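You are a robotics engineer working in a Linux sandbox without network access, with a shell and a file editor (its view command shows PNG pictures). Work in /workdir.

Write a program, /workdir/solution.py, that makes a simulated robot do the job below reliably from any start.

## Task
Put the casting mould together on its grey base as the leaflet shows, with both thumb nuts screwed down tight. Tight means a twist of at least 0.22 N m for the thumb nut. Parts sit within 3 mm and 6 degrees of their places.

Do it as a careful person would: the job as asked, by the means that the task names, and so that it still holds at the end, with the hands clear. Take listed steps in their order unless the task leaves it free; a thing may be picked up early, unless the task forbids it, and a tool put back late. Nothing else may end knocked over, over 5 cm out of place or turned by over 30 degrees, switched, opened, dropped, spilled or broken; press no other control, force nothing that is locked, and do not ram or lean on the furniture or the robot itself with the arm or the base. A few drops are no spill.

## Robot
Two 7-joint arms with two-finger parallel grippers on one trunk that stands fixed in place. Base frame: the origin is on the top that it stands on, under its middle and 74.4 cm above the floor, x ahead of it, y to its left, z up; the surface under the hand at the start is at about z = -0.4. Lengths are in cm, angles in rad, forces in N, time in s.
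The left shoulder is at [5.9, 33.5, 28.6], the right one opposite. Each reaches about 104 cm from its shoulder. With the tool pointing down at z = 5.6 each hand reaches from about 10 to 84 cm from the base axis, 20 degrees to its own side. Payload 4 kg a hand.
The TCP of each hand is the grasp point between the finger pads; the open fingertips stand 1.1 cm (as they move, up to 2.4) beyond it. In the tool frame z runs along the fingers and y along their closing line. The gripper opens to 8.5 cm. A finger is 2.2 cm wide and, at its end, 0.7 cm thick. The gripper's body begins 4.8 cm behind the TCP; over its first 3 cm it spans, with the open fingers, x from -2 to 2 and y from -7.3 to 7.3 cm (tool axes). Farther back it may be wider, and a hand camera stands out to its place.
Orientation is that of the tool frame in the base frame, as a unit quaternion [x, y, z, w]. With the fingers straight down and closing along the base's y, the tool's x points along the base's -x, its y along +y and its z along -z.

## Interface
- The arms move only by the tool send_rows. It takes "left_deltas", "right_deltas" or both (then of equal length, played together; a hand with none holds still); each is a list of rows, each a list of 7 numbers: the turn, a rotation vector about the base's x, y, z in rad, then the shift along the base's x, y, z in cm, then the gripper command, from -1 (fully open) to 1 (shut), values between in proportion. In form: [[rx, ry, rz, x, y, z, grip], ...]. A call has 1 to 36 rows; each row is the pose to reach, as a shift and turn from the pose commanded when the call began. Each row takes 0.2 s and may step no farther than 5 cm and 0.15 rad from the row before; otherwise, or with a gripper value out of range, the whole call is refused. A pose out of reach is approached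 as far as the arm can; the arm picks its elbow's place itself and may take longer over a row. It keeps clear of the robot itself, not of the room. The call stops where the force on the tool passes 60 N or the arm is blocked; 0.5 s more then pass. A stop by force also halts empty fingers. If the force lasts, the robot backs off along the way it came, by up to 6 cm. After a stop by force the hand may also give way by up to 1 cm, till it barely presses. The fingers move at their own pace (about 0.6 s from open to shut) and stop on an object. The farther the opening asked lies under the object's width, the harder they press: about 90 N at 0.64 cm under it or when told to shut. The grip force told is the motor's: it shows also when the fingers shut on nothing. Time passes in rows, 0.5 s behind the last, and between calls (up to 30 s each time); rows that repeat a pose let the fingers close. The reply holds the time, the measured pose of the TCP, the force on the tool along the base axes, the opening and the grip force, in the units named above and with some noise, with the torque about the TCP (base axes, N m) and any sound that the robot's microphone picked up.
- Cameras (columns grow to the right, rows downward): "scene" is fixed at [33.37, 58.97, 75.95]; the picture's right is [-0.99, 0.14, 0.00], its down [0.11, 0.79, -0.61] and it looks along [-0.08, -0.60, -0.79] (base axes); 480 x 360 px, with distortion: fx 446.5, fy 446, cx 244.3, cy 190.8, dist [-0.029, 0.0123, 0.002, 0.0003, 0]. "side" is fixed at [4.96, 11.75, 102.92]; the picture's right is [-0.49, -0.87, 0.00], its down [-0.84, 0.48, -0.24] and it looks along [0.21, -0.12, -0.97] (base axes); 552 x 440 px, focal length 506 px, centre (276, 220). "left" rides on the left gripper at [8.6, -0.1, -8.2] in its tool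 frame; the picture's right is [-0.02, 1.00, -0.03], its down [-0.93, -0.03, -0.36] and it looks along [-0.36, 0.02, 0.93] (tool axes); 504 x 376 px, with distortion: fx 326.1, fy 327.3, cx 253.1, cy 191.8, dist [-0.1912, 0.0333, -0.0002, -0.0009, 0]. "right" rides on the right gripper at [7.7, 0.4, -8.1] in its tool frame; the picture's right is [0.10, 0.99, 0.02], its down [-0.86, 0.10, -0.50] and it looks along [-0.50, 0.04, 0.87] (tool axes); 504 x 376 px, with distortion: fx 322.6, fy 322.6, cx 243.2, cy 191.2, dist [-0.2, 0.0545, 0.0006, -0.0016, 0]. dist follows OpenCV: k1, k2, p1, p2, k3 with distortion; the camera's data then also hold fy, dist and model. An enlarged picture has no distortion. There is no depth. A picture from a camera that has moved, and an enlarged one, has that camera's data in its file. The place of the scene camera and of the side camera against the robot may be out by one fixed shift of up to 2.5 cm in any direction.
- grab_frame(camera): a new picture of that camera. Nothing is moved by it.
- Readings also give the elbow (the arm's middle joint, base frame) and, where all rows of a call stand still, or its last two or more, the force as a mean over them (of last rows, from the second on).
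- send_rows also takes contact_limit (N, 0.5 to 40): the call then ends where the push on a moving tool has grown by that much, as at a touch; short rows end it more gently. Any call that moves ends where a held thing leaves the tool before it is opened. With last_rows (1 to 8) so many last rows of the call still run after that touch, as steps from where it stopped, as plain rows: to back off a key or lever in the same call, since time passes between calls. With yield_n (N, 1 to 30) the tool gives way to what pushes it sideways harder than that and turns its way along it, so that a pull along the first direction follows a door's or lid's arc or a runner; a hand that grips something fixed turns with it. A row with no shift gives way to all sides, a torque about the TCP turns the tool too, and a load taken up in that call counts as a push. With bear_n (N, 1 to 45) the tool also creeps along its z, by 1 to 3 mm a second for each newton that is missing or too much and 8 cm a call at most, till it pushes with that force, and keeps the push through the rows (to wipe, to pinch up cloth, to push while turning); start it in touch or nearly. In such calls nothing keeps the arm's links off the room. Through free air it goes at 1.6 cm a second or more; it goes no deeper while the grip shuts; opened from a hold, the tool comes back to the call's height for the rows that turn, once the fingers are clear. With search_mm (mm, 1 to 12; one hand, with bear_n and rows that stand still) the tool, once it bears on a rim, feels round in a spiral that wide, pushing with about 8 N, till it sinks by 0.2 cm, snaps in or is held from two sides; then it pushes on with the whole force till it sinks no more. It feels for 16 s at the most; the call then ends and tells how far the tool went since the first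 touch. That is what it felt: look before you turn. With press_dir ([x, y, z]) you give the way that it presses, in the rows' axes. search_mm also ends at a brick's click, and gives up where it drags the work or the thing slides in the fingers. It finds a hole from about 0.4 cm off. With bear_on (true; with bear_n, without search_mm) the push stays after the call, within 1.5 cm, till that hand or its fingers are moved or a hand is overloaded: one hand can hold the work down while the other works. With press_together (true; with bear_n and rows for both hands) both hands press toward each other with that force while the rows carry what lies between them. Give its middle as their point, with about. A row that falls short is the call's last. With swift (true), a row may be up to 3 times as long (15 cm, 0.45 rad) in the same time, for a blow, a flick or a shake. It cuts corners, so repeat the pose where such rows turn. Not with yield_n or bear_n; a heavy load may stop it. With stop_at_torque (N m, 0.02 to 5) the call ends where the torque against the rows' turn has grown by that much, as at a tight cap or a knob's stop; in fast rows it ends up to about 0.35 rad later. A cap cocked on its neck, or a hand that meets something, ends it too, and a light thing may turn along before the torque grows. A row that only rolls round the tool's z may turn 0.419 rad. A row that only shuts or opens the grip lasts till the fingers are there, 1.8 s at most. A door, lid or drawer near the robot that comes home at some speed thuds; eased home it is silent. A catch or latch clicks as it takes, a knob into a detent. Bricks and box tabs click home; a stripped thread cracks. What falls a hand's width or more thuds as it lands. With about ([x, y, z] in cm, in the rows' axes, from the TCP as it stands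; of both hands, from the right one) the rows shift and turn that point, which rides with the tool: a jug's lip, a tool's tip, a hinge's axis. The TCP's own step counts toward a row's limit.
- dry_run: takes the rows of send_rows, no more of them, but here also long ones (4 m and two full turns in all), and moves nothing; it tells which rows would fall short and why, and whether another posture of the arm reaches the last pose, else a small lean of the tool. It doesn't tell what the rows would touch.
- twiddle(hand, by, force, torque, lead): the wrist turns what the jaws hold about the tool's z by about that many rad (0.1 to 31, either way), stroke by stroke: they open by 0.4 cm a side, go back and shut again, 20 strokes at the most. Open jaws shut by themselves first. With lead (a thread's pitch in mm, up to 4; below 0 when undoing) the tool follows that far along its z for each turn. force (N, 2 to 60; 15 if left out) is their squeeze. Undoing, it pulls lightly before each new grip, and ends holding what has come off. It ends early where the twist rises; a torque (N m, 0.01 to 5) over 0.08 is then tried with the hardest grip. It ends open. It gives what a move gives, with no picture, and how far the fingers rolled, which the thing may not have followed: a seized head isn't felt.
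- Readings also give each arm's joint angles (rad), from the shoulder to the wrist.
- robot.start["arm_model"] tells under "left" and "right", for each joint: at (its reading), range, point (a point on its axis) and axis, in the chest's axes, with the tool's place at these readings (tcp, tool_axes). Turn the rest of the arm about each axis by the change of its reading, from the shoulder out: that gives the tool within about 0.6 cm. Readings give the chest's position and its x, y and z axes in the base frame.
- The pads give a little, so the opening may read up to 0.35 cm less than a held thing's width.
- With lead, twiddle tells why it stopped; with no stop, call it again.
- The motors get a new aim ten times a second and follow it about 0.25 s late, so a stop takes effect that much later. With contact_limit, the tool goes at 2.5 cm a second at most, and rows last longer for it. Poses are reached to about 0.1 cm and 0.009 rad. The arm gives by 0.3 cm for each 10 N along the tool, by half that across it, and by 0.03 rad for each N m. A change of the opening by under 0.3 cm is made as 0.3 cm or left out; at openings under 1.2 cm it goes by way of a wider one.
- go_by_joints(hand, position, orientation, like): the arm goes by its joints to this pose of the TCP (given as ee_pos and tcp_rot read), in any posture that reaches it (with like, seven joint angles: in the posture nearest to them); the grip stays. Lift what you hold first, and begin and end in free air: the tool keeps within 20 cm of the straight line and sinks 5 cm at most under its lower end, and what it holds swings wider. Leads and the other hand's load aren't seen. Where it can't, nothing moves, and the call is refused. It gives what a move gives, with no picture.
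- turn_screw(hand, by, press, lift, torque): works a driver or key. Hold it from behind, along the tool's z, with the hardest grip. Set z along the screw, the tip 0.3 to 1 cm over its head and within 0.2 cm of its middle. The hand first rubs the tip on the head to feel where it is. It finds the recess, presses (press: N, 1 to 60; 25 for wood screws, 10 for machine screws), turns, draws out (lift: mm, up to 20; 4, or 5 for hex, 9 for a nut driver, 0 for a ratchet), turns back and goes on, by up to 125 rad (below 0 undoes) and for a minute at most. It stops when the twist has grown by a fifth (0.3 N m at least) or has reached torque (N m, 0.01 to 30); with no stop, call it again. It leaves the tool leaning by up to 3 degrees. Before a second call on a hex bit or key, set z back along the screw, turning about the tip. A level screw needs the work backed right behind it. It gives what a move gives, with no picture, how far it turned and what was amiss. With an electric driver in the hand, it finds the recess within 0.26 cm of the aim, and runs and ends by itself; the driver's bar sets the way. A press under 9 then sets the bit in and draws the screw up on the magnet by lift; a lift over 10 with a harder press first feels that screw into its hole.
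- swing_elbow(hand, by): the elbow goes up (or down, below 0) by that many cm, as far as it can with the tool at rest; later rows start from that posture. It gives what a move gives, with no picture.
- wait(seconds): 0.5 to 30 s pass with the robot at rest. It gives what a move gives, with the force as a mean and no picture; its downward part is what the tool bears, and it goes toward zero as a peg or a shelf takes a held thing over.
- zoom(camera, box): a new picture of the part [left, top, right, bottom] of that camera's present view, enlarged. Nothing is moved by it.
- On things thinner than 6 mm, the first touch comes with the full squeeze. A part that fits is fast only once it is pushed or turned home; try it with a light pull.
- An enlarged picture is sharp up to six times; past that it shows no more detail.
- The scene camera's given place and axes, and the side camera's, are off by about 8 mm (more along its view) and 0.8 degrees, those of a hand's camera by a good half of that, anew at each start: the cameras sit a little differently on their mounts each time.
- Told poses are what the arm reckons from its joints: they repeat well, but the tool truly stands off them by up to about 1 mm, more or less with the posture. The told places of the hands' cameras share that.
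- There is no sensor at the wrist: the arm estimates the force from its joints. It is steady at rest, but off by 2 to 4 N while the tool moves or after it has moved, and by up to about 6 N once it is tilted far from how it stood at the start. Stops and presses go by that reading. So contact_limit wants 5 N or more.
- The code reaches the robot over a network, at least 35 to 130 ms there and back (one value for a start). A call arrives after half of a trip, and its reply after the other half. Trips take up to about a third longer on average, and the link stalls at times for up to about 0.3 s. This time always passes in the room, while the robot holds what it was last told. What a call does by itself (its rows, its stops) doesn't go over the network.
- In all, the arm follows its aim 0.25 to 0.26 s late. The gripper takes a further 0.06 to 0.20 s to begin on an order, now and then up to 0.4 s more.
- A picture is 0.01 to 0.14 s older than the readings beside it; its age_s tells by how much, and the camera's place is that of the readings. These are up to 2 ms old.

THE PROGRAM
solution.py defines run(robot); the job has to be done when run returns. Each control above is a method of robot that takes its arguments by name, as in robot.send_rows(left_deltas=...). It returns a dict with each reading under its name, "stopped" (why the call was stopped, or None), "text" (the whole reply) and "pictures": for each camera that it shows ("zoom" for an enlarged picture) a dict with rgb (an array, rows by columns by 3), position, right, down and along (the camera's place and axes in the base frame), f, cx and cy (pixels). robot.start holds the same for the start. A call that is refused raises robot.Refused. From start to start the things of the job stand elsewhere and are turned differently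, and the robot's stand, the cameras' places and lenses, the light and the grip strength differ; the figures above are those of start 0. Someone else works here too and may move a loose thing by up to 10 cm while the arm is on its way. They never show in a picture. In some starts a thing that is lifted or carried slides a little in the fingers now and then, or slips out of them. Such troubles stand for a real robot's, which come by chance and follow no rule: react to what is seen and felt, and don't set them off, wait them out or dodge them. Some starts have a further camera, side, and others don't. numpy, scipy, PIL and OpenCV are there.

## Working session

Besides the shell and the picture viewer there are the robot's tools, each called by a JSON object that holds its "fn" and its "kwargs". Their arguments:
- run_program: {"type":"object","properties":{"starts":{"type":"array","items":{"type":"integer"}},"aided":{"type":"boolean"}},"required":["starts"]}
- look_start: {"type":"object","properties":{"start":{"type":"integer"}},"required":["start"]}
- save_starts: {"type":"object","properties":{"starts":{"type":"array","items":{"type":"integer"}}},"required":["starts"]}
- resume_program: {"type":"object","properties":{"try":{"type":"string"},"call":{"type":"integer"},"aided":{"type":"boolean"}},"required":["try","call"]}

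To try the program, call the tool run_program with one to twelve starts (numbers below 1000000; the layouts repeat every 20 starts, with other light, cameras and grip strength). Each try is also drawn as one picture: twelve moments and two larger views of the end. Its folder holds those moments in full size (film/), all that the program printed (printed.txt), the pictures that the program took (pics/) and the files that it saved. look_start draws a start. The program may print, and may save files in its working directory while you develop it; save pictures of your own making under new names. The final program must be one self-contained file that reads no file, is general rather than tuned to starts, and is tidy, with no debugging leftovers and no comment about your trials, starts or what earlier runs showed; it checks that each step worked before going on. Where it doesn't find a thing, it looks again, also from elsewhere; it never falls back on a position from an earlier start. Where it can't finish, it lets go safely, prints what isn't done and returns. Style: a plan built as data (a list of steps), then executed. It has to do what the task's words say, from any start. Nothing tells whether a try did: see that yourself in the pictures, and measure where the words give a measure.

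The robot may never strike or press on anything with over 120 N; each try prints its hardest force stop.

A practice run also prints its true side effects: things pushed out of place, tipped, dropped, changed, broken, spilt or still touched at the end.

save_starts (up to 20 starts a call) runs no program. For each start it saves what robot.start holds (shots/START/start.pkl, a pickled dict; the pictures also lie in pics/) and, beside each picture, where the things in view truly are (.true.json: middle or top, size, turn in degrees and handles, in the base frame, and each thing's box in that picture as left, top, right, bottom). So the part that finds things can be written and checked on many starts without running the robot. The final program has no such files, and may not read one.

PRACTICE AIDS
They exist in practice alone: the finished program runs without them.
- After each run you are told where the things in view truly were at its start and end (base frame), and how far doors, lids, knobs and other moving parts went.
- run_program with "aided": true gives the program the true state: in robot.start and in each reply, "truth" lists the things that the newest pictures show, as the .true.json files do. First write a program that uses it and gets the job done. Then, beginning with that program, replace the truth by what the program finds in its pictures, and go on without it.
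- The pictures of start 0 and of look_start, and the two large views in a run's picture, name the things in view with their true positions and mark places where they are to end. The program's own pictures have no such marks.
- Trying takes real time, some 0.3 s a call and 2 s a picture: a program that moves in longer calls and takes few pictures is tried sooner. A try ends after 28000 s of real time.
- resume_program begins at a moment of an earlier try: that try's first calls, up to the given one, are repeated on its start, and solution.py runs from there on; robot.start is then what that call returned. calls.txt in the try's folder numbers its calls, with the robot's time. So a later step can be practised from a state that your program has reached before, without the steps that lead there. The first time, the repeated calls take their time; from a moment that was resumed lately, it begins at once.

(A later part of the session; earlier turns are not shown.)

```bash
cd /workdir && wc -l src/*.py dev/*.py && cat build.sh && cat src/a_geom.py src/b_kit.py
```

```text
   245 src/a_geom.py
   157 src/b_kit.py
   205 src/c_vision.py
   271 src/d_arm.py
   242 src/e_find.py
   503 src/f_scene.py
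   658 src/g_job.py
    18 dev/confirm_test.py
    56 dev/dims.py
    55 dev/env.py
    19 dev/leads_test.py
    15 dev/leads_view.py
    67 dev/m0.py
    67 dev/mock.py
     9 dev/pfit.py
    29 dev/plan_test.py
    16 dev/rank.py
    11 dev/sinks.py
    11 dev/survey_test.py
    15 dev/t.py
    16 dev/t2.py
    13 dev/t3.py
    20 dev/t4.py
    20 dev/t_.py
    16 dev/tail_drop.py
    57 dev/tail_gather.py
   135 dev/tail_log.py
    18 dev/tail_res0.py
    32 dev/tail_x.py
     9 dev/up_test.py
  3005 total
#!/bin/bash
cd /workdir; cat src/*.py "$@" > solution.py
"""Puts the casting mould together on its base, in the order of the leaflet.

The hand cameras are calibrated on the marks printed on the base. Each part is found
by fitting its edge model to pictures, is measured again in the fingers right over its
seat, is lowered by feel, and is looked at once more after it is let go.
Lengths are in cm, angles in rad, forces in N; a pose is a 4 x 4 matrix.
"""
import itertools
from collections import namedtuple
from contextlib import suppress
from dataclasses import dataclass

import cv2
import numpy as np
from scipy.fft import irfft2, rfft2
from scipy.optimize import least_squares
from scipy.spatial import KDTree
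from scipy.spatial.transform import Rotation

HANDS = ("left", "right")
X, Y, Z = np.eye(3)
PI = np.pi


# ---------------------------------------------------------------- poses

def shift(*offset):
    pose = np.eye(4)
    pose[:3, 3] = np.ravel(offset)
    return pose


def turn(vector):
    pose = np.eye(4)
    pose[:3, :3] = cv2.Rodrigues(np.array(vector, float))[0]
    return pose


def inverse(pose):
    return np.linalg.inv(pose)


def apply(pose, points):
    return points @ pose[:3, :3].T + pose[:3, 3]


def unit(vectors):
    return vectors / np.maximum(np.linalg.norm(vectors, axis=-1, keepdims=True), 1e-9)


def make_pose(position, axes):
    pose = shift(position)
    pose[:3, :3] = Rotation.from_matrix(np.transpose(axes)).as_matrix()
    return pose


def pointing(position, target):
    """A pose whose z points at the target."""
    along = unit(np.subtract(target, position, dtype=float))
    right = unit(np.cross(along, (1, 0.13, 0.07)))
    return make_pose(position, [right, np.cross(along, right), along])


def swung(pose, target):
    """The pose turned the shortest way till its z points at the target, and taken there."""
    way = unit(apply(inverse(pose), target))
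    return make_pose(target, (pose @ turn(np.arccos(way[2]) * unit(np.cross(Z, way))))[:3, :3].T)


def difference(start, end):
    """The shift and the turn from one pose to another, in the axes they are given in."""
    rotation = Rotation.from_matrix(end[:3, :3] @ start[:3, :3].T)
    return np.r_[end[:3, 3] - start[:3, 3], rotation.as_rotvec()]


def moved(pose, change):
    """The pose after a change as difference() gives it."""
    result = turn(change[3:]) @ pose
    result[:3, 3] = pose[:3, 3] + change[:3]
    return result


def raised(pose, height):
    return shift(0, 0, height) @ pose


def scaled(pose, scale):
    return shift(pose[:3, 3] * (scale - 1)) @ pose


def distance(one, other):
    return np.linalg.norm(one[:3, 3] - other[:3, 3])


def angle(one, other):
    return np.linalg.norm(difference(one, other)[3:])


def yaw_of(pose):
    return np.arctan2(pose[1, 0], pose[0, 0])


# ---------------------------------------------------------------- solids

class Box(namedtuple("Box", "pose half corner")):
    """A box whose edges along its z are rounded by `corner`."""

    def at(self, pose):
        return Box(pose @ self.pose, self.half, self.corner)

    def gap(self, points):
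        """Signed distance of points from the surface."""
        out = np.abs((points - self.pose[:3, 3]) @ self.pose[:3, :3]) - self.half
        flat = out[:, :2] + self.corner
        side = np.hypot(*np.maximum(flat, 0).T) + np.minimum(flat.max(1), 0) - self.corner
        return (np.hypot(np.maximum(side, 0), np.maximum(out[:, 2], 0))
                + np.minimum(np.maximum(side, out[:, 2]), 0))

    def hides(self, points, eye, grow):
        """Which points the box, grown by so much, hides from the eye."""
        start = (points - self.pose[:3, 3]) @ self.pose[:3, :3]
        ray = (eye - points) @ self.pose[:3, :3] + 1e-12
        half = self.half + grow
        near, far = (-half - start) / ray, (half - start) / ray
        enter = np.maximum(np.minimum(near, far).max(1), 0)
        leave = np.minimum(np.maximum(near, far).min(1), 1)
        if not self.corner:
            return enter < leave
        start, ray = start[:, :2], ray[:, :2]
        deepest = start + np.clip(-(start * ray).sum(1) / (ray * ray).sum(1), enter, leave)[:, None] * ray
        out = np.maximum(np.abs(deepest) - self.half[:2] + self.corner, 0)
        return (enter < leave) & (np.hypot(*out.T) < self.corner + grow)


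def box(xs, ys, zs, corner=0.0):
    ends = np.array([xs, ys, zs], float)
    return Box(shift(ends.mean(1)), np.abs(ends[:, 1] - ends[:, 0]) / 2, corner)


def column(x, y, radius, zs):
    return box((x - radius, x + radius), (y - radius, y + radius), zs, radius)


# ---------------------------------------------------------------- edge models
# An edge sample is a row of: point, tangent, the two faces' normals, the edge's radius.

def rectangle(half_x, half_y, corner=0.0, middle=(0, 0)):
    """An outline, counter-clockwise."""
    points = []
    for quarter, signs in enumerate(((1, 1), (-1, 1), (-1, -1), (1, -1))):
        for a in (quarter + np.linspace(0, 1, 7 if corner else 1)) * PI / 2:
            points.append(np.multiply(signs, (half_x - corner, half_y - corner))
                          + corner * np.array([np.cos(a), np.sin(a)]))
    return np.array(points) + middle


def circle(radius, middle=(0, 0), count=48):
    a = np.arange(count) * 2 * PI / count
    return radius * np.c_[np.cos(a), np.sin(a)] + middle


def sides(outline):
    """The start, length, direction and outward normal of each side of an outline."""
    starts = np.c_[outline, np.zeros(len(outline))]
    spans = np.roll(starts, -1, 0) - starts
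    return list(zip(starts, np.linalg.norm(spans, axis=1), unit(spans), np.cross(unit(spans), Z)))


def rim(outline, z, step, facing=1, radius=0.0, flat=False):
    """Samples round a level outline; a flat one is seen from every side, like print."""
    rows, owed = [], 0.5
    for start, length, along, outward in sides(outline):
        owed += length / step
        count, owed = int(owed), owed % 1
        for i in range(count):
            point = start + along * length * (i + 1) / (count + 1) + z * Z
            rows.append(np.r_[point, along, facing * Z, -facing * Z if flat else outward, radius])
    return rows


def prism(outline, bottom, top, step, radius):
    """Samples of all edges of an outline drawn out along z."""
    rows = rim(outline, top, step, 1, radius) + rim(outline, bottom, step, -1, radius)
    faces = sides(outline)
    for (*_, before), (start, _, _, after) in zip(faces[-1:] + faces, faces):
        rounded = radius if np.cross(before, after)[2] > 0.9 else 0.0
        for z in np.linspace(bottom, top, max(int((top - bottom) / step), 4) + 3)[1:-1]:
            rows.append(np.r_[start + z * Z, Z, before, after, rounded])
    return rows


def stood_up(rows):
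    """Samples of a plate drawn in the x-y plane, stood upright."""
    rows = np.array(rows)
    vectors = rows[:, :12].reshape(-1, 3) @ turn(PI / 2 * X)[:3, :3].T
    return list(np.c_[vectors.reshape(-1, 12), rows[:, 12]])


def mirrored(right_half):
    right_half = np.array(right_half, float)
    return np.r_[right_half, right_half[::-1] * (-1, 1)]


class Shape:
    """Edge samples and solid boxes of a thing, scaled to the size of this kit."""

    def __init__(self, edges, boxes, scale=1.0):
        edges = np.array(edges)
        self.points, self.radii = edges[:, :3] * scale, edges[:, 12:] * scale
        self.tangents, self.first, self.second = edges[:, 3:6], edges[:, 6:9], edges[:, 9:12]
        self.boxes = [Box(scaled(b.pose, scale), b.half * scale, b.corner * scale) for b in boxes]
        self.half = np.abs(self.points).max(0)
        self.reach = np.linalg.norm(self.points, axis=1).max()

    def edges(self, pose):
        turned = [vectors @ pose[:3, :3].T for vectors in (self.tangents, self.first, self.second)]
        return np.hstack([apply(pose, self.points), *turned, self.radii])

    def solids(self, pose):
        return [b.at(pose) for b in self.boxes]

    def unlike(self, pose):
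        """The shape with only those edges that it would not have at another pose."""
        apart = KDTree(apply(pose, self.points)).query(self.points)[0] > 0.2
        return Shape(self.edges(np.eye(4))[apart], self.boxes)

    def contour(self, pose, eye):
        """The points, tangents and weights of the edges that show from the eye."""
        eye = apply(inverse(pose), eye)
        view = unit(eye - self.points)
        first, second = (self.first * view).sum(1) > 0, (self.second * view).sum(1) > 0
        outline = first != second
        keep = outline | (first & ((self.first * self.second).sum(1) < 0.5))
        outline, view, tangents = outline[keep], view[keep], self.tangents[keep]
        points, outward = self.points[keep], (self.first + self.second)[keep]
        shown = np.linalg.norm(np.cross(tangents, view), axis=1) > 0.2
        for b in self.boxes:
            shown &= ~b.hides(points, eye, -0.015)
        across = unit(np.cross(tangents, view))
        across *= np.sign((across * outward).sum(1))[:, None]
        bulge = np.where(outline[:, None], across, unit(outward))
        points = points + self.radii[keep] * (bulge - outward)
        return (apply(pose, points[shown]), tangents[shown] @ pose[:3, :3].T,
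                np.where(outline, 1.0, 0.25)[shown])


# ---------------------------------------------------------------- the kit
# Proportions of the parts. The kit's size is one factor on them, measured at each start.
# A part's origin is its middle; the base's is the middle of its top, with x along the studs,
# and the rack's the middle of its foot.

BASE_THICKNESS, STUD_X, STUD_TOP, PEG_TOP = 1.8, 7.568, 5.525, 0.79
CORE_AT, POST_AT, WALL_TOP, COLLAR_TOP = 2.45, 4.9, 4.0, 4.8
RACK_FLOOR, RACK_TOP, RACK_SLOTS = 0.64, 1.36, 2.9 * (np.arange(6) - 2.5)
CORE_HALF, NUT_RADIUS, NUT_HALF, NUT_TRAVEL, PITCH = 0.9, 1.21, 0.64, 0.55, 0.1
BOTH = (1, -1)


def base_model():
    edges = prism(rectangle(9.25, 6.84, 0.5), -BASE_THICKNESS, 0, 0.7, 0.07)
    marks = [rectangle(4.512, 0.191), rectangle(0.191, 4.512)]
    boxes = [box((-9.25, 9.25), (-6.84, 6.84), (-BASE_THICKNESS, 0), 0.5)]
    for i in BOTH:
        ring, square, stud = (i * CORE_AT, i * CORE_AT), (i * CORE_AT, -i * CORE_AT), (i * STUD_X, 0)
        marks += [circle(1.559, ring), circle(1.339, ring),
                  rectangle(1.433, 1.433, 0.26, square), rectangle(1.2125, 1.2125, 0, square)]
        marks += [rectangle(0.845, 0.845, 0, (i * POST_AT, j * POST_AT)) for j in BOTH]
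        edges += prism(circle(0.3, stud, 24), 0, STUD_TOP - 0.08, 0.3, 0.0)
        boxes += [column(*stud, 0.3, (0, STUD_TOP)), column(*ring, 0.4, (0, PEG_TOP)),
                  column(*square, 0.4, (0, PEG_TOP))]
    return edges + [row for mark in marks for row in rim(mark, 0, 0.35, flat=True)], boxes


def rack_model():
    edges = prism(rectangle(6.0, 8.7, 0.6), 0, RACK_TOP, 0.35, 0.05)
    edges += [row for y in RACK_SLOTS for row in rim(rectangle(4.8, 0.27, 0, (0, y)), RACK_TOP, 0.35, flat=True)]
    bars = np.sort(np.r_[-8.7, 8.7, RACK_SLOTS - 0.27, RACK_SLOTS + 0.27]).reshape(-1, 2)
    return edges, ([box((-6, 6), ys, (0, RACK_TOP)) for ys in bars] + [box((-6, 6), (-8.7, 8.7), (0, RACK_FLOOR))]
                   + [box((4.8 * i, 6 * i), (-8.7, 8.7), (0, RACK_TOP)) for i in BOTH])


def round_core_model():
    edges = [row for row in prism(circle(1.6), -CORE_HALF, CORE_HALF, 0.12, 0.02) if row[2] < 0.65]
    edges += rim(circle(1.6), CORE_HALF, 0.12, 1, 0.3) + rim(circle(0.44), -CORE_HALF, 0.07, flat=True)
    return edges, [column(0, 0, 1.6, (-CORE_HALF, CORE_HALF))]


def square_core_model():
    edges = prism(rectangle(1.45, 1.45, 0.32), -CORE_HALF, CORE_HALF, 0.14, 0.08)
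    edges += rim(rectangle(0.45, 0.45), -CORE_HALF, 0.07, flat=True)
    return edges, [box((-1.45, 1.45), (-1.45, 1.45), (-CORE_HALF, CORE_HALF), 0.32)]


def post_model():
    face = np.array([(0.8, -0.25), (0.4, -0.25), (0.4, 0.25), (0.8, 0.25), (0.8, 0.8)])
    outline = np.vstack([face @ turn(i * PI / 2 * Z)[:2, :2].T for i in range(4)])
    ribs = [box((0.25 * i, 0.8 * i), (0.25 * j, 0.8 * j), (-2.5, 2.5)) for i in BOTH for j in BOTH]
    edges = prism(outline, -2.5, 2.5, 0.3, 0.035)
    edges += rim(outline, 2.5, 0.17, 1, 0.035) + rim(outline, -2.5, 0.17, -1, 0.035)
    return edges, ribs + [box((-0.4, 0.4), (-0.4, 0.4), (-2.5, 2.5))]


def plate_model(right_half, blocks):
    boxes = [box((i * x0, i * x1), (-0.2, 0.2), zs) for x0, x1, *zs in blocks
             for i in (BOTH if x0 > 0 else (1,))]
    return stood_up(prism(mirrored(right_half), -0.2, 0.2, 0.18, 0.035)), boxes


def wall_model():
    return plate_model([(4.45, -2), (4.45, 2), (0.25, 2), (0.25, 1.05)],
                       [(-4.45, 4.45, -2, 1.05), (0.25, 4.45, -2, 2)])


def blue_divider_model():
    return plate_model([(4.65, -2), (4.65, 1.11), (5.63, 1.11), (5.63, 2), (0.26, 2), (0.26, -0.04)],
                       [(-4.65, 4.65, -2, -0.04), (0.26, 4.65, -2, 2), (0.26, 5.63, 1.11, 2)])


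def yellow_divider_model():
    return plate_model([(0.26, 0.04), (0.26, -2), (4.65, -2), (4.65, 1.11), (5.63, 1.11), (5.63, 2)],
                       [(-4.65, 4.65, 0.04, 2), (0.26, 4.65, -2, 2), (-5.63, 5.63, 1.11, 2)])


def collar_model():
    edges = prism(rectangle(8.68, 5.865, 0.66), -0.4, 0.4, 0.35, 0.04)
    edges += prism(rectangle(4.585, 4.585)[::-1], -0.4, 0.4, 0.35, 0.04)
    boxes = []
    for i in BOTH:
        edges += rim(circle(0.38, (i * STUD_X, 0)), 0.4, 0.12, flat=True)
        boxes += [box((4.585 * i, 8.68 * i), (-5.865, 5.865), (-0.4, 0.4)),
                  box((-8, 8), (4.585 * i, 5.865 * i), (-0.4, 0.4))]
    return edges, boxes


def nut_model():
    head, boss = (-0.16, NUT_HALF), (-NUT_HALF, 0)
    edges = prism(circle(NUT_RADIUS), *head, 0.1, 0.08) + prism(circle(0.7), *boss, 0.1, 0.0)
    edges += [row for i in BOTH for row in rim(circle(0.35), i * NUT_HALF, 0.06, flat=True)]
    return edges, [column(0, 0, NUT_RADIUS, head), column(0, 0, 0.7, boss)]


@dataclass(frozen=True)
class Colour:
    """Ranges of hue (degrees), saturation and brightness, with the base's grey at 90."""
    hue: tuple = (0, 360)
    saturation: tuple = (0, 1)
    brightness: float = 0

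    def mask(self, rgb):
        hue, saturation, value = cv2.split(cv2.cvtColor(rgb, cv2.COLOR_RGB2HSV))
        return (((hue - self.hue[0]) % 360 <= self.hue[1] - self.hue[0]) & (value > self.brightness)
                & (saturation >= self.saturation[0]) & (saturation <= self.saturation[1]))


Pinch = namedtuple("Pinch", "pose width")


def pinches(points, width, count=1, attitude=np.eye(4)):
    """Places to grip a part, with the fingers pointing down it and closing in `count` directions."""
    return [Pinch(attitude @ shift(point) @ turn(2 * PI * i / count * Z) @ turn(PI * Y), width)
            for point in points for i in range(count)]


@dataclass(frozen=True, eq=False)
class Kind:
    """A sort of part."""
    name: str
    model: object
    colour: Colour
    turns: int          # in how many turns about its z it looks the same; 0 for all
    entry: float        # how far it slides into its seat
    pinches: list
    spares: list        # further pinches, for a part that has fallen
    plate: bool = False
    reversible: bool = False


FLIP = turn(PI * X)
WAYS_UP = (np.eye(4), FLIP)
SIDEWAYS = turn(PI / 2 * X)
# A plate that has fallen may also be taken across its edges, by a corner, by its foot or by an end.
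FALLEN_PLATE = (pinches([(2.9, 0, 0), (-2.9, 0, 0), (1.5, 0, 0), (-1.5, 0, 0)], 4.0, 2, SIDEWAYS)
                + pinches([(3.6, 0, 1.2)], 0.4, 2) + pinches([(2, 0, 1.2), (3.6, 0, 1.2)], 0.4, 2, FLIP)
                + pinches([(0, 0, 3.7)], 0.4, 2, turn(PI / 2 * Y)))
MAT = Colour((165, 260), (0.08, 1))
ROUND_CORE = Kind("round core", round_core_model, Colour((315, 358), (0.22, 0.6)), 0, PEG_TOP,
                  pinches([(0, 0, 0.25)], 3.2), pinches([(0, 0, 0.8)], 2 * CORE_HALF, 2, SIDEWAYS))
SQUARE_CORE = Kind("square core", square_core_model, Colour((85, 165), (0.12, 0.6)), 4, PEG_TOP,
                   pinches([(0, 0, 0.25)], 2.9), pinches([(0, 0, 0.8)], 2 * CORE_HALF, 2, SIDEWAYS))
POST = Kind("corner post", post_model, Colour(saturation=(0, 0.35), brightness=70), 4, 1.0,
            pinches([(0, 0, 1.5)], 1.6), pinches([(0, 0, 0)], 5.0, 1, SIDEWAYS), reversible=True)
WALL = Kind("mould wall", wall_model, Colour(saturation=(0, 0.17), brightness=135), 2, WALL_TOP,
            pinches([(0, 0, 1.2), (2, 0, 1.2), (-2, 0, 1.2)], 0.4), FALLEN_PLATE, plate=True)
BLUE_DIVIDER = Kind("blue divider", blue_divider_model, Colour((200, 240), (0.34, 1)), 2, WALL_TOP,
                    WALL.pinches, FALLEN_PLATE, plate=True)
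YELLOW_DIVIDER = Kind("yellow divider", yellow_divider_model, Colour((34, 62), (0.38, 1), 120), 2, WALL_TOP,
                      pinches([(2, 0, 1.2)], 0.4, 2), FALLEN_PLATE, plate=True)
COLLAR = Kind("pouring collar", collar_model, Colour((8, 35), (0.42, 1)), 2, STUD_TOP - WALL_TOP,
              pinches([(0, 5.225, 0)], 1.28, 2), pinches([(3, 5.225, 0), (-3, 5.225, 0)], 1.28, 2), reversible=True)
NUT = Kind("thumb nut", nut_model, Colour((28, 62), (0.4, 1)), 0, STUD_TOP - COLLAR_TOP - NUT_TRAVEL,
           pinches([(0, 0, 0.45)], 2 * NUT_RADIUS), pinches([(0, 0, 0.4)], 2 * NUT_HALF, 2, SIDEWAYS))
KINDS = (COLLAR, WALL, BLUE_DIVIDER, YELLOW_DIVIDER, ROUND_CORE, SQUARE_CORE, NUT, POST)
```

```bash
cd /workdir && cat src/f_scene.py
```

```text
# ---------------------------------------------------------------- the scene

@dataclass(eq=False)
class Part:
    """A thing on the table. Once it is fitted, `seat` is its pose in the base's frame."""
    kind: Kind
    shape: Shape
    pose: np.ndarray
    seat: np.ndarray = None
    astray: bool = False  # it has to be looked for, beginning at its pose
    missed: int = 0       # how many searches for it were in vain

    def solids(self):
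        return self.shape.solids(self.pose)

    def points(self):
        return apply(self.pose, self.shape.points)


class Scene:
    """What is known of the robot's surroundings."""

    def __init__(self, hands):
        self.stand = [column(0, 0, 5.5, (-2, 5.5)), column(0, 0, 4.3, (5, 10)),
                      box((-10, 6.5), (-3.3, 3.3), (8.5, 12.5)),
                      column(0, 0, 2.3, (0, 100)).at(shift(-1, 0, 11) @ turn(-0.3 * Y))]
        for x, y, _ in (hand.chain.points[0] for hand in hands):
            self.stand += [column(x, y, 4.8, (-2, 20)), column(x, y, 6.3, (20, 33.5)),
                           box((x - 5.4, x + 5.4), (y - 5.4, y + 5.4), (-2, 0.5)),
                           box((x - 7, x), (y - 2.8, y + 2.8), (-2, 11))]
        self.table, self.scale, self.base, self.rack = 0.0, 1.25, None, None
        self.shapes, self.parts = {}, []
        self.furnish(turn(0.2 * Z) @ shift(46, 0, 0), (-36, 45), (3, 15))

    def furnish(self, mat, edges, leaflet):
        """Places the walls, the leaflet and the neighbour's things, which all go by the mat."""
        (right, left), (foot, middle) = edges, leaflet
        self.mat, self.edges = mat, edges
        sheet = box((0, 14), (-LEAFLET / 2 - 2, LEAFLET / 2 + 2), (0, 31))
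        self.room = [solid.at(mat) for solid in (
            box((-120, 60), (right - 40, right - 3.2), (-80, 150)), box((23, 60), (-90, 120), (-80, 150)),
            box((-17, 6), (left + 1.5, left + 60), (0, 11.5)), box((-42, -17), (left + 1.5, left + 60), (0, 6)),
            sheet.at(shift(foot - 0.5, middle, 0) @ turn(0.42 * Y)))]

    def floor(self, height=0.0):
        return box((-60, 120), (-120, 120), (self.table - 30, self.table + height))

    def known(self, without=()):
        return [part for part in (self.base, self.rack, *self.parts)
                if part and part not in without and (part is self.base or not part.astray)]

    def things(self, without=()):
        return [solid for part in self.known(without) for solid in part.solids()]

    def solids(self, without=()):
        return self.stand + self.room + self.things(without)

    def all_of(self, kind):
        return [part for part in self.parts if part.kind is kind]

    def loose(self, kind):
        return [part for part in self.all_of(kind) if part.seat is None and not part.astray]

    def strays(self, kind):
        return [part for part in self.all_of(kind) if part.astray]

    def open_seats(self, kind):
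        seats = [shift(np.multiply(seat[:3], self.scale)) @ turn(seat[3] * Z) for seat in seats_of(kind)]
        taken = [part.seat for part in self.all_of(kind) if part.seat is not None]
        return [seat for seat in seats if all(distance(seat, other) > 1 for other in taken)]

    def note(self, part, pose):
        """Notes where a part was seen, and whether that is in one of its seats."""
        part.pose, part.astray = pose, False
        for seat, twin in itertools.product(self.open_seats(part.kind), twins(part.kind)):
            place = self.base.pose @ seat @ twin
            play = difference(place, pose)
            screwed = min(play[2], 0) * (part.kind is NUT)
            if abs(play[5]) < 0.2 and alike(part.kind, raised(place, screwed), pose, 0.25, 0.09):
                part.pose, part.seat = moved(raised(place, screwed), play * (1, 1, 0, 0, 0, 1)), seat
                return

    def built(self):
        return [self.base] + [part for part in self.parts if part.seat is not None]

    def mould(self):
        """The base and all that is fitted to it, as one shape."""
        placed = [(part.shape, inverse(self.base.pose) @ part.pose) for part in self.built()]
        return Shape(np.vstack([shape.edges(pose) for shape, pose in placed]),
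                     [solid for shape, pose in placed for solid in shape.solids(pose)])

    def move_mould(self, pose):
        motion = pose @ inverse(self.base.pose)
        for part in self.built():
            part.pose = motion @ part.pose

    def spots(self, part, attitude=np.eye(4)):
        """Free places where a part can be put down in that attitude, the handiest first."""
        half = np.abs(attitude[:3, :3]) @ part.shape.half
        if part.kind.plate and half[1] < 1:
            slots = [self.rack.pose @ shift(0, y, RACK_FLOOR * self.scale + half[2]) @ attitude
                     for y in RACK_SLOTS * self.scale]
            free = [slot for slot in slots if clearance(np.array([[*slot[:3, 3], 1]]), self.things()) > 0]
            return sorted(free, key=lambda slot: -slot[0, 3])[:3]
        solids, radius = self.solids(), np.linalg.norm(half[:2])
        places = [np.array([x, y, self.table + half[2]]) for x in range(12, 42, 3) for y in range(-30, 30, 3)]
        room = [(clearance(np.array([[*place, radius]]), solids, 6.0), place) for place in places]
        room.sort(key=lambda pair: 0.15 * np.linalg.norm(pair[1][:2] - (30, -4)) - pair[0])
        return [shift(place) @ turn(yaw * Z) @ attitude
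                for gap, place in room[:3] if gap > 0.5 for yaw in (0, 3 * PI / 4)]

    def gap_under(self, nut):
        return (inverse(self.base.pose) @ nut.pose)[2, 3] - (COLLAR_TOP + NUT_HALF) * self.scale

    def guides(self, shape, seat):
        """The fitted parts whose grooves or notches a plate runs in."""
        balls = skin(shape.solids(seat), 0.5)
        return [part for part in self.built()[1:] if clearance(balls, part.shape.solids(part.seat)) < 0.15]


# ---------------------------------------------------------------- planning moves

CARRY_HEIGHT = 11.5
WRIST = 30.0  # how far the wrist is behind the TCP
LEVERS = np.array([3, 3, 3, 3, 2, 2, 1])  # how much each joint moves the tool
TILTS = np.radians([0, 15, -15, 30, -30, 45, -45, 58, -58])
Stance = namedtuple("Stance", "cost pose joints")
# The hand gets at a part's place from a hover, by way of a gate, and from there against `way`.
Access = namedtuple("Access", "cost hover gate way place")
Grasp = namedtuple("Grasp", "cost hand part grip width access")
Meeting = namedtuple("Meeting", "cost give take")
Shove = namedtuple("Shove", "cost hand start way access")
SHOVE_LENGTH = 4.5
NO_STANCE = Stance(np.inf, None, None)


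def cheapest(options, default=None):
    return min((option for option in options if option and option.cost < np.inf),
               key=lambda option: option.cost, default=default)


def nearest(accesses, joints):
    """The best of the accesses for an arm that comes from these joint angles."""
    return cheapest(a._replace(cost=a.cost + 0.2 * np.abs(a.hover.joints - joints).max()) for a in accesses)


def crowding(gap, least, ample):
    """The cost of passing things at this gap."""
    return np.inf if gap < least else 2 * max(ample - gap, 0) / (ample - least)


def at_ease(tool):
    """Whether the tool points no higher than level, with the wrist away from the trunk."""
    x, y, _ = apply(tool, -WRIST * Z)
    return tool[2, 2] < 0.05 and (x > 10 or x > -5 and abs(y) > 25)


def along_pads(tool, direction):
    return unit(direction - (direction @ tool[:3, 1]) * tool[:3, 1])


def grip_for(pinch, tilt, shape, scale, ups):
    """The tool's pose in the part's frame for a pinch, leant about the closing line; None if it can't hold.

    The fingertips keep off the surface on which the part rests with one of `ups` pointing up.
    """
    width = pinch.width * scale
    tip = scaled(pinch.pose, scale) @ turn(tilt * Y) @ shift((0.85 - 0.6 * abs(np.sin(tilt))) * Z)
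    for up in ups:
        heights, way = shape.points @ up, along_pads(tip, up)
        corners = apply(tip, np.c_[rectangle(1.1, width / 2 + 0.7), np.zeros(4)])
        lack = heights.min() + min(0.2, np.ptp(heights) / 4) - (corners @ up).min()
        tip = shift(max(lack, 0) * way / max(way @ up, 0.3)) @ tip
    pad = [(x, width / 2 - 0.02, -z) for x in np.linspace(-0.8, 0.8, 5) for z in np.linspace(0.2, 1.8, 5)]
    if min(b.gap(apply(tip, np.array(pad))).min() for b in shape.boxes) > 0:
        return None
    return tip @ shift(-fingertip(width) * Z)


class Pilot:
    """Finds ways for the arms that keep clear of things, and moves them there."""

    def __init__(self, hands, scene):
        self.hands, self.scene = hands, scene
        self.random = np.random.default_rng(0)
        self.tried = []    # gates that were used; a further attempt prefers others
        self.refused = []  # postures that the robot would not go to

    def other(self, hand):
        return self.hands[hand is self.hands[0]]

    def rest(self, hand):
        """The joint angles in which an arm is out of the other one's way."""
        heading = 1.0 if hand.name == "left" else yaw_of(self.scene.mat) + 0.2
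        return np.array([hand.chain.axes[0, 2] * heading, -0.1, 0, 1.6, 0, 1.55, np.clip(hand.joints[6], -2.8, 2.8)])

    def arm(self, hand, joints):
        """Solids round an arm, with a margin."""
        joints = np.atleast_2d(joints)
        tool = np.array([(0, 0, -1, 4), (0, 4, -6, 3.5), (0, -4, -6, 3.5), (*hand.mount[:3, 3], 3.5)])
        balls = np.vstack([hand.chain.balls(joints), carried(hand.chain.tools(joints), tool)])
        return [column(x, y, r + 1.5, (z - r - 1, z + r + 1)) for x, y, z, r in balls]

    def obstacles(self, hand, without=()):
        """What a hand has to keep clear of while the other arm is at rest."""
        return self.scene.solids(without) + self.arm(self.other(hand), self.rest(self.other(hand)))

    def stance(self, hand, start, end, solids):
        """The best posture at `start` from which the tool can go straight to `end`."""
        (first, cost), (last, more) = hand.chain.postures(start), hand.chain.postures(end)
        costs = np.maximum(cost, more) + np.where(np.abs(first - last).max(1) < 1.0, 0, np.inf)
        best = NO_STANCE
        for i in np.argsort(costs):
            if costs[i] < best.cost and all(np.abs(first[i] - joints).max() > 0.25 for joints in self.refused):
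                gap = clearance(hand.chain.balls(np.array([first[i], last[i]])), solids)
                best = cheapest([best, Stance(costs[i] + crowding(gap, 0.5, 3), start, first[i])], NO_STANCE)
        return best

    def viewpoint(self, hand, poses, solids=None):
        """The stance, among tool poses, that is safe and soonest reached."""
        solids = (solids or self.obstacles(hand)) + [self.scene.floor(8)]
        balls = hand.balls(WIDEST, 2.0)
        stances = [self.stance(hand, pose, pose, solids) for pose in poses
                   if clearance(carried([pose], balls), solids) > 2]
        return cheapest(s._replace(cost=s.cost + 0.5 * np.abs(s.joints - hand.joints).max())
                        for s in stances if s.cost < np.inf)

    def vantage(self, hand, target, flaw, arm):
        """The best stance from which a camera sees the target past the other arm.

        flaw() gives the cost of the direction from the target to the camera.
        """
        def cost_of(eye):
            ray = unit(eye - target)
            line = np.c_[np.linspace(target + 4 * ray, eye, 14), np.zeros(14)]
            gap = min(clearance(line[4:], arm), clearance(line, self.scene.stand + self.scene.room) + 1)
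            return 2 * crowding(gap, -1, 3) + flaw(ray)

        camera = hand.pose @ hand.mount
        if unit(apply(inverse(camera), target))[2] > 0.95 and cost_of(camera[:3, 3]) < 1:
            if 26 < np.linalg.norm(camera[:3, 3] - target) < 50:
                return Stance(0, hand.pose, hand.joints)
        eyes = [target + reach * apply(turn(heading * Z) @ turn(-slope * Y), X)
                for reach, slope, count in ((34, 0.6, 16), (42, 0.8, 16), (36, 1.1, 10), (36, 1.4, 4))
                for heading in np.arange(count) * 2 * PI / count]
        best = NO_STANCE
        for cost, eye in sorted(((cost_of(eye), eye) for eye in eyes), key=lambda pair: pair[0]):
            if cost + 0.6 < best.cost:
                stance = self.viewpoint(hand, hand.facing(eye, target), self.scene.solids() + arm)
                if stance and clearance(self.sweep(hand, stance.joints, stance.joints), arm) > 2:
                    blocked = clearance(self.sweep(hand, hand.joints, stance.joints), arm) < 1
                    cost += stance.cost + 0.5 * abs(stance.joints[0] - self.rest(hand)[0]) + 3 * blocked
                    best = cheapest([best, stance._replace(cost=cost)])
        return best

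    def look(self, target, flaw):
        """Points the camera of an empty hand at a target; gives that hand, or None."""
        stances = {hand: self.vantage(hand, target, flaw, self.arm(self.other(hand), self.rest(self.other(hand))))
                   for hand in self.hands if not hand.load}
        hand = min(stances, key=lambda hand: stances[hand].cost)
        if stances[hand].cost == np.inf:
            return None
        hand.grip(WIDEST)
        self.go(hand, stances[hand])
        return hand

    def watch(self, hand, part, grip):
        """Brings the other hand's camera to where it sees, from the side, the place that this hand visits."""
        watcher, place = self.other(hand), hand.visit.place
        target = place[:3, 3] + 2 * Z
        down = self.stance(hand, place @ grip, hand.pose, [])
        arm = self.arm(hand, [hand.joints] + [down.joints] * (down.joints is not None))
        own = unit((place @ grip @ hand.mount)[:3, 3] - target)

        def flaw(ray):
            edge_on = part.kind.plate * max(0.5 - abs(ray @ place[:3, 1]), 0)
            return 12 * (max(ray @ own - 0.6, 0) + edge_on) + 3 * max(ray[2] - 0.65, 0)

        stance = self.vantage(watcher, target, flaw, arm)
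        if stance.cost < np.inf:
            watcher.grip(WIDEST)
            self.travel(watcher, stance)

    def access(self, hand, shape, place, grip, fingers, rise, solids):
        """How the hand gets at a part in a place, with the gate so far (a vector) from it; or None."""
        tool = place @ grip
        if tool[2, 2] > -0.45 or clearance(carried([tool], fingers), [self.scene.floor()]) < 0.1:
            return None
        hover = self.stance(hand, self.hover_over(shape, place, tool, rise), tool, solids)
        if hover.cost == np.inf:
            return None
        path = [shift(rise * t) @ tool for t in (0, 0.5, 1)]
        path += [moved(path[2], difference(path[2], hover.pose) * t) for t in (0.3, 0.65, 1)]
        cost = (hover.cost + 1.5 * np.arccos(min(-tool[2, 2], 1))
                + 2 * sum(distance(gate, path[2]) < 1.5 and angle(gate, path[2]) < 0.3 for gate in self.tried)
                + crowding(clearance(carried(path, fingers), solids, 1.0), 0.15, 1.0)
                + crowding(clearance(carried(path[3:], skin(shape.solids(inverse(grip)), 1.0)), solids, 0.6), 0, 0.6))
        return Access(cost, hover, path[2], unit(rise), place) if cost < np.inf else None

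    def hover_over(self, shape, place, tool, rise):
        out = Z - tool[:3, 2]
        climb = self.scene.table + CARRY_HEIGHT - apply(place, shape.points)[:, 2].min() - rise[2]
        return shift(rise + out / out[2] * max(climb, 1)) @ tool

    def picks(self, hand, part, pinch, tilt, ups):
        """The grasps by which a hand can take a part where it lies."""
        width = pinch.width * self.scene.scale
        solids, fingers = self.obstacles(hand, [part]), hand.balls(width + GAPE, 0.7)
        for place in (part.pose @ twin for twin in twins(part.kind)):
            grip = grip_for(pinch, tilt, part.shape, self.scene.scale, [place[2, :3], *ups])
            if grip is not None:
                access = self.access(hand, part.shape, place, grip, fingers, 3 * along_pads(place @ grip, Z), solids)
                if access:
                    cost = access.cost + 0.1 * np.abs(access.hover.joints - hand.joints).max()
                    yield Grasp(cost, hand, part, grip, width, access)

    def puts(self, hand, part, grip, width, places, rise):
        """The accesses by which a hand can bring a part, so gripped, to one of the places."""
        solids, fingers = self.obstacles(hand, [part]), hand.balls(width + GAPE, 0.7)
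        return [access for place, twin in itertools.product(places, twins(part.kind))
                if (access := self.access(hand, part.shape, place @ twin, grip, fingers, rise * Z, solids))]

    def put(self, hand, places, rise):
        """The best access for the part in a hand, or None."""
        return nearest(self.puts(hand, hand.load, hand.hold, hand.width, places, rise), hand.joints)

    def grasp(self, parts, places, rise, tilts=TILTS):
        """The best grasp that takes one of the parts to one of the places, or None."""
        best = None
        for tilt, hand, pinch, part in itertools.product(tilts, self.hands, parts[0].kind.pinches, parts):
            if best and best.cost < 3 * abs(tilt) + 0.6:
                continue
            puts = {}
            for grasp in self.picks(hand, part, pinch, tilt, [Z]):
                if not best or grasp.cost < best.cost:
                    key = tuple(grasp.grip[:3, 3].round(1))
                    if key not in puts:
                        puts[key] = self.puts(hand, part, grasp.grip, grasp.width, places, rise)
                    if put := nearest(puts[key], grasp.access.hover.joints):
                        best = cheapest([best, grasp._replace(cost=grasp.cost + put.cost)])
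        return best

    def salvage(self, parts):
        """The best grasp on fallen parts, if possible one from which the other hand can take over; or None."""
        kind = parts[0].kind
        choices = itertools.product(self.hands, parts, kind.pinches + kind.spares,
                                    np.radians(np.arange(-60, 61, 15) if kind.plate else np.arange(-180, 180, 15)))
        grasps = sorted((grasp for choice in choices for grasp in self.picks(*choice, [])), key=lambda g: g.cost)
        return next((g for g in grasps if any(self.takeovers(g.hand, g.part, g.grip, g.width))), cheapest(grasps))

    def shove(self, part):
        """The best push with shut fingers that takes a part to where it has more room; or None."""
        balls, floor, options = skin(part.solids(), 0.6), self.scene.table + 0.15, []
        solids = [solid for solid in self.scene.solids([part]) if clearance(balls, [solid], 9) < 9]
        points, tips = balls[:, :3], skin([b.at(shift(-fingertip(0) * Z)) for b in finger_boxes(0)[:4]], 0.8)
        axis = part.pose[:3, np.argmax(part.shape.half - 20 * np.abs(part.pose[2, :3]))]

        def gaps(offset):
            return np.min([np.full(len(points), 3)] + [solid.gap(points + offset) for solid in solids], 0)

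        for heading in spun(turn(np.arctan2(axis[1], axis[0]) * Z), 1, PI / 8):
            way = heading[:3, 0]
            steps = np.outer(np.linspace(0, SHOVE_LENGTH + 0.7, 13), way)
            before, *passing, after = map(gaps, steps)
            if np.mean((before > 0.4) & (np.min(passing, 0) < 0)) > 0.03:
                continue
            for point, spin in itertools.product(self.random.permutation(points)[:150], spun(heading, 2, PI / 2)):
                tip = shift(*(point - 1.8 * way)[:2], max(point[2] - 0.6, floor)) @ spin @ DOWN
                if tip[2, 3] < point[2] - 0.25 and clearance(carried([tip], tips), part.solids()) > 0.3:
                    gap = clearance(carried([shift(step) @ tip for step in steps], tips), solids)
                    lever = abs(np.cross(way, point - part.pose[:3, 3])[2])
                    options.append((crowding(gap, 0.1, 0.6) + 0.5 * lever - 5 * np.mean(after - before), tip, way))
        shoves = []
        for cost, tip, way in sorted(options, key=lambda option: option[0])[:60]:
            for hand, spin, tilt in itertools.product(self.hands, (0, PI), (0, 0.5, -0.5)):
                start = raised(tip @ turn(spin * Z) @ turn(tilt * Y) @ shift(-fingertip(0) * Z), 1.1 * abs(tilt))
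                obstacles, fingers = self.obstacles(hand, [part]), hand.balls(0, 0.7)
                first, last = (self.access(hand, part.shape, shift(by * way) @ part.pose, inverse(part.pose) @ start,
                                           fingers, 3 * Z, obstacles) for by in (0, SHOVE_LENGTH + 0.7))
                if first and last:
                    shoves.append(Shove(cost + first.cost, hand, start, way, first))
        return cheapest(shoves)

    def takeovers(self, giver, part, hold, held_width):
        """The grasps by which the other hand can take, upright, a part that is held so."""
        taker = self.other(giver)
        gripper = finger_boxes(held_width) + finger_boxes(held_width + GAPE)
        gripper += [column(x, y, r, (z - r, z + r)) for x, y, z, r in giver.body()]
        solids = [solid.at(hold @ shift(-back * Z)) for solid in gripper for back in (0, 3, 7)]
        for pinch, tilt in itertools.product(part.kind.pinches, TILTS):
            upright, width = grip_for(pinch, tilt, part.shape, self.scene.scale, [Z]), pinch.width * self.scene.scale
            if upright is not None:
                balls = carried([upright @ shift(-back * Z) for back in (0, 3, 7)], taker.balls(width + GAPE, 0.9))
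                grasp = cheapest(Grasp(crowding(clearance(carried([twin], balls), solids, 1.5), 0.25, 1.5),
                                       taker, part, twin @ upright, width, None) for twin in twins(part.kind))
                if grasp:
                    yield grasp

    def meeting(self, giver, places, rise):
        """The giver's access and the taker's grasp for passing a part from hand to hand; or None."""
        taker, part, solids = self.other(giver), giver.load, self.scene.solids([giver.load])
        solids.append(self.scene.floor(8))

        def worth(grasp):
            puts = self.puts(taker, part, grasp.grip, grasp.width, places, rise)
            return grasp.cost + min([put.cost for put in puts] + [10 + grasp.grip[2, 2]])

        def straight(hand, place, grip):
            tool = place @ grip
            back, outward = tool @ shift(-11 * Z), tool[1, 2] * BOTH[HANDS.index(hand.name)]
            if not at_ease(back) or outward > 0.3 or clearance(carried([tool], hand.balls(WIDEST, 2.0)), solids) < 2:
                return None
            hover = self.stance(hand, back, tool, solids)
            return cheapest([Access(hover.cost, hover, tool @ shift(-4 * Z), -tool[:3, 2], place)])

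        for grasp in sorted(self.takeovers(giver, part, giver.hold, giver.width), key=worth)[:4]:
            meetings = []
            attitudes = Rotation.random(8000, self.random)
            lowered = np.maximum(*(attitudes.apply(grip[:3, 2])[:, 2] for grip in (giver.hold, grasp.grip))) < 0.05
            for attitude in attitudes[lowered].as_rotvec()[:700]:
                place = shift(self.random.uniform((22, -15, 14), (42, 20, 42))) @ turn(attitude)
                if (give := straight(giver, place, giver.hold)) and (take := straight(taker, place, grasp.grip)):
                    gap = clearance(taker.chain.balls(take.hover.joints), self.arm(giver, give.hover.joints), 8)
                    cost = give.cost + take.cost + crowding(gap, 2, 8) + 0.08 * place[2, 3]
                    meetings.append(Meeting(cost, give, grasp._replace(access=take)))
            if meeting := cheapest(meetings):
                return meeting
        return None

    def enter(self, hand, access):
        """Takes a hand to the hover of an access."""
        self.tried.append(access.gate)
        self.go(hand, access.hover)
        hand.visit = access

    def go(self, hand, stance):
        """Takes an arm to a stance; the other one first makes room, if it has to."""
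        other = self.other(hand)
        lower = [shift(0, 0, -6), shift(0, 0, -12)]
        balls = np.vstack([self.sweep(hand, hand.joints, stance.joints),
                           carried(lower, self.sweep(hand, stance.joints, stance.joints))])
        if clearance(balls, self.arm(other, other.joints)) < 2.5:
            self.park(other)
        self.travel(hand, stance)

    def park(self, hand):
        joints = self.rest(hand)
        pose = hand.chain.tools(joints[None])[0]
        if distance(pose, hand.pose) > 3:
            self.travel(hand, Stance(0, pose, joints))

    def sweep(self, hand, start, end):
        """Balls that cover an arm and its load on the way from one posture to another."""
        joints = np.linspace(start, end, int(np.ceil(np.abs((end - start) * LEVERS).max() / 0.2)) + 1)
        balls = hand.balls(hand.opening, 2.0)
        if hand.load:
            balls = np.vstack([balls, skin(hand.load.shape.solids(inverse(hand.hold)), 1.5)])
        return np.vstack([hand.chain.balls(joints), carried(hand.chain.tools(joints), balls)])

    def route(self, hand, end, direct):
        """The postures by way of which an arm gets to another; free ways are grown from both ends."""
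        other, start = self.other(hand), hand.joints
        solids = self.scene.solids([hand.load]) + self.arm(other, other.joints) + [self.scene.floor(7)]
        margin = min(clearance(self.sweep(hand, joints, joints), solids, 2.4) for joints in (start, end)) - 0.4

        def free(one, two):
            return clearance(self.sweep(hand, one, two), solids, margin) >= margin

        if direct and free(start, end):
            return []
        sides = [[start]], [[end]]
        for attempt in range(1200):
            margin = min(margin, 2.4 - attempt / 600)
            one, two = (side[self.random.integers(len(side))][-1] for side in sides)
            swerve = self.random.normal(0, 1, 7) * self.random.uniform(0.05, 0.3 + attempt / 2000)
            via = np.clip(one + self.random.uniform() * (two - one) + swerve, *(hand.chain.limits * 0.95).T)
            if via[3] < 0.4 or not at_ease(hand.chain.tools(via[None])[0]) or not free(via, via):
                continue
            links = []
            for side in sides:
                others = sorted(side[1:], key=lambda way: np.linalg.norm((way[-1] - via) * LEVERS))
                way = next((way for way in side[:1] + others[:2] if free(way[-1], via)), None)
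                if way:
                    side.append(way + [via])
                    links.append(way[1:])
            if len(links) == 2:
                return links[0] + [via] + links[1][::-1]
        raise Setback(f"the {hand.name} arm found no free way")

    def travel(self, hand, stance):
        """Takes an arm to a stance, by another way where the robot refuses one."""
        if np.abs(stance.joints - hand.joints).max() < 0.002:
            return
        for direct in (True, False, False, False):
            with suppress(Refusal):
                for joints in self.route(hand, stance.joints, direct):
                    hand.swing(hand.chain.tools(joints[None])[0], joints)
                hand.swing(stance.pose, stance.joints)
                return
        self.refused.append(stance.joints)
        raise Setback(f"the robot found no way for the {hand.name} arm")
```

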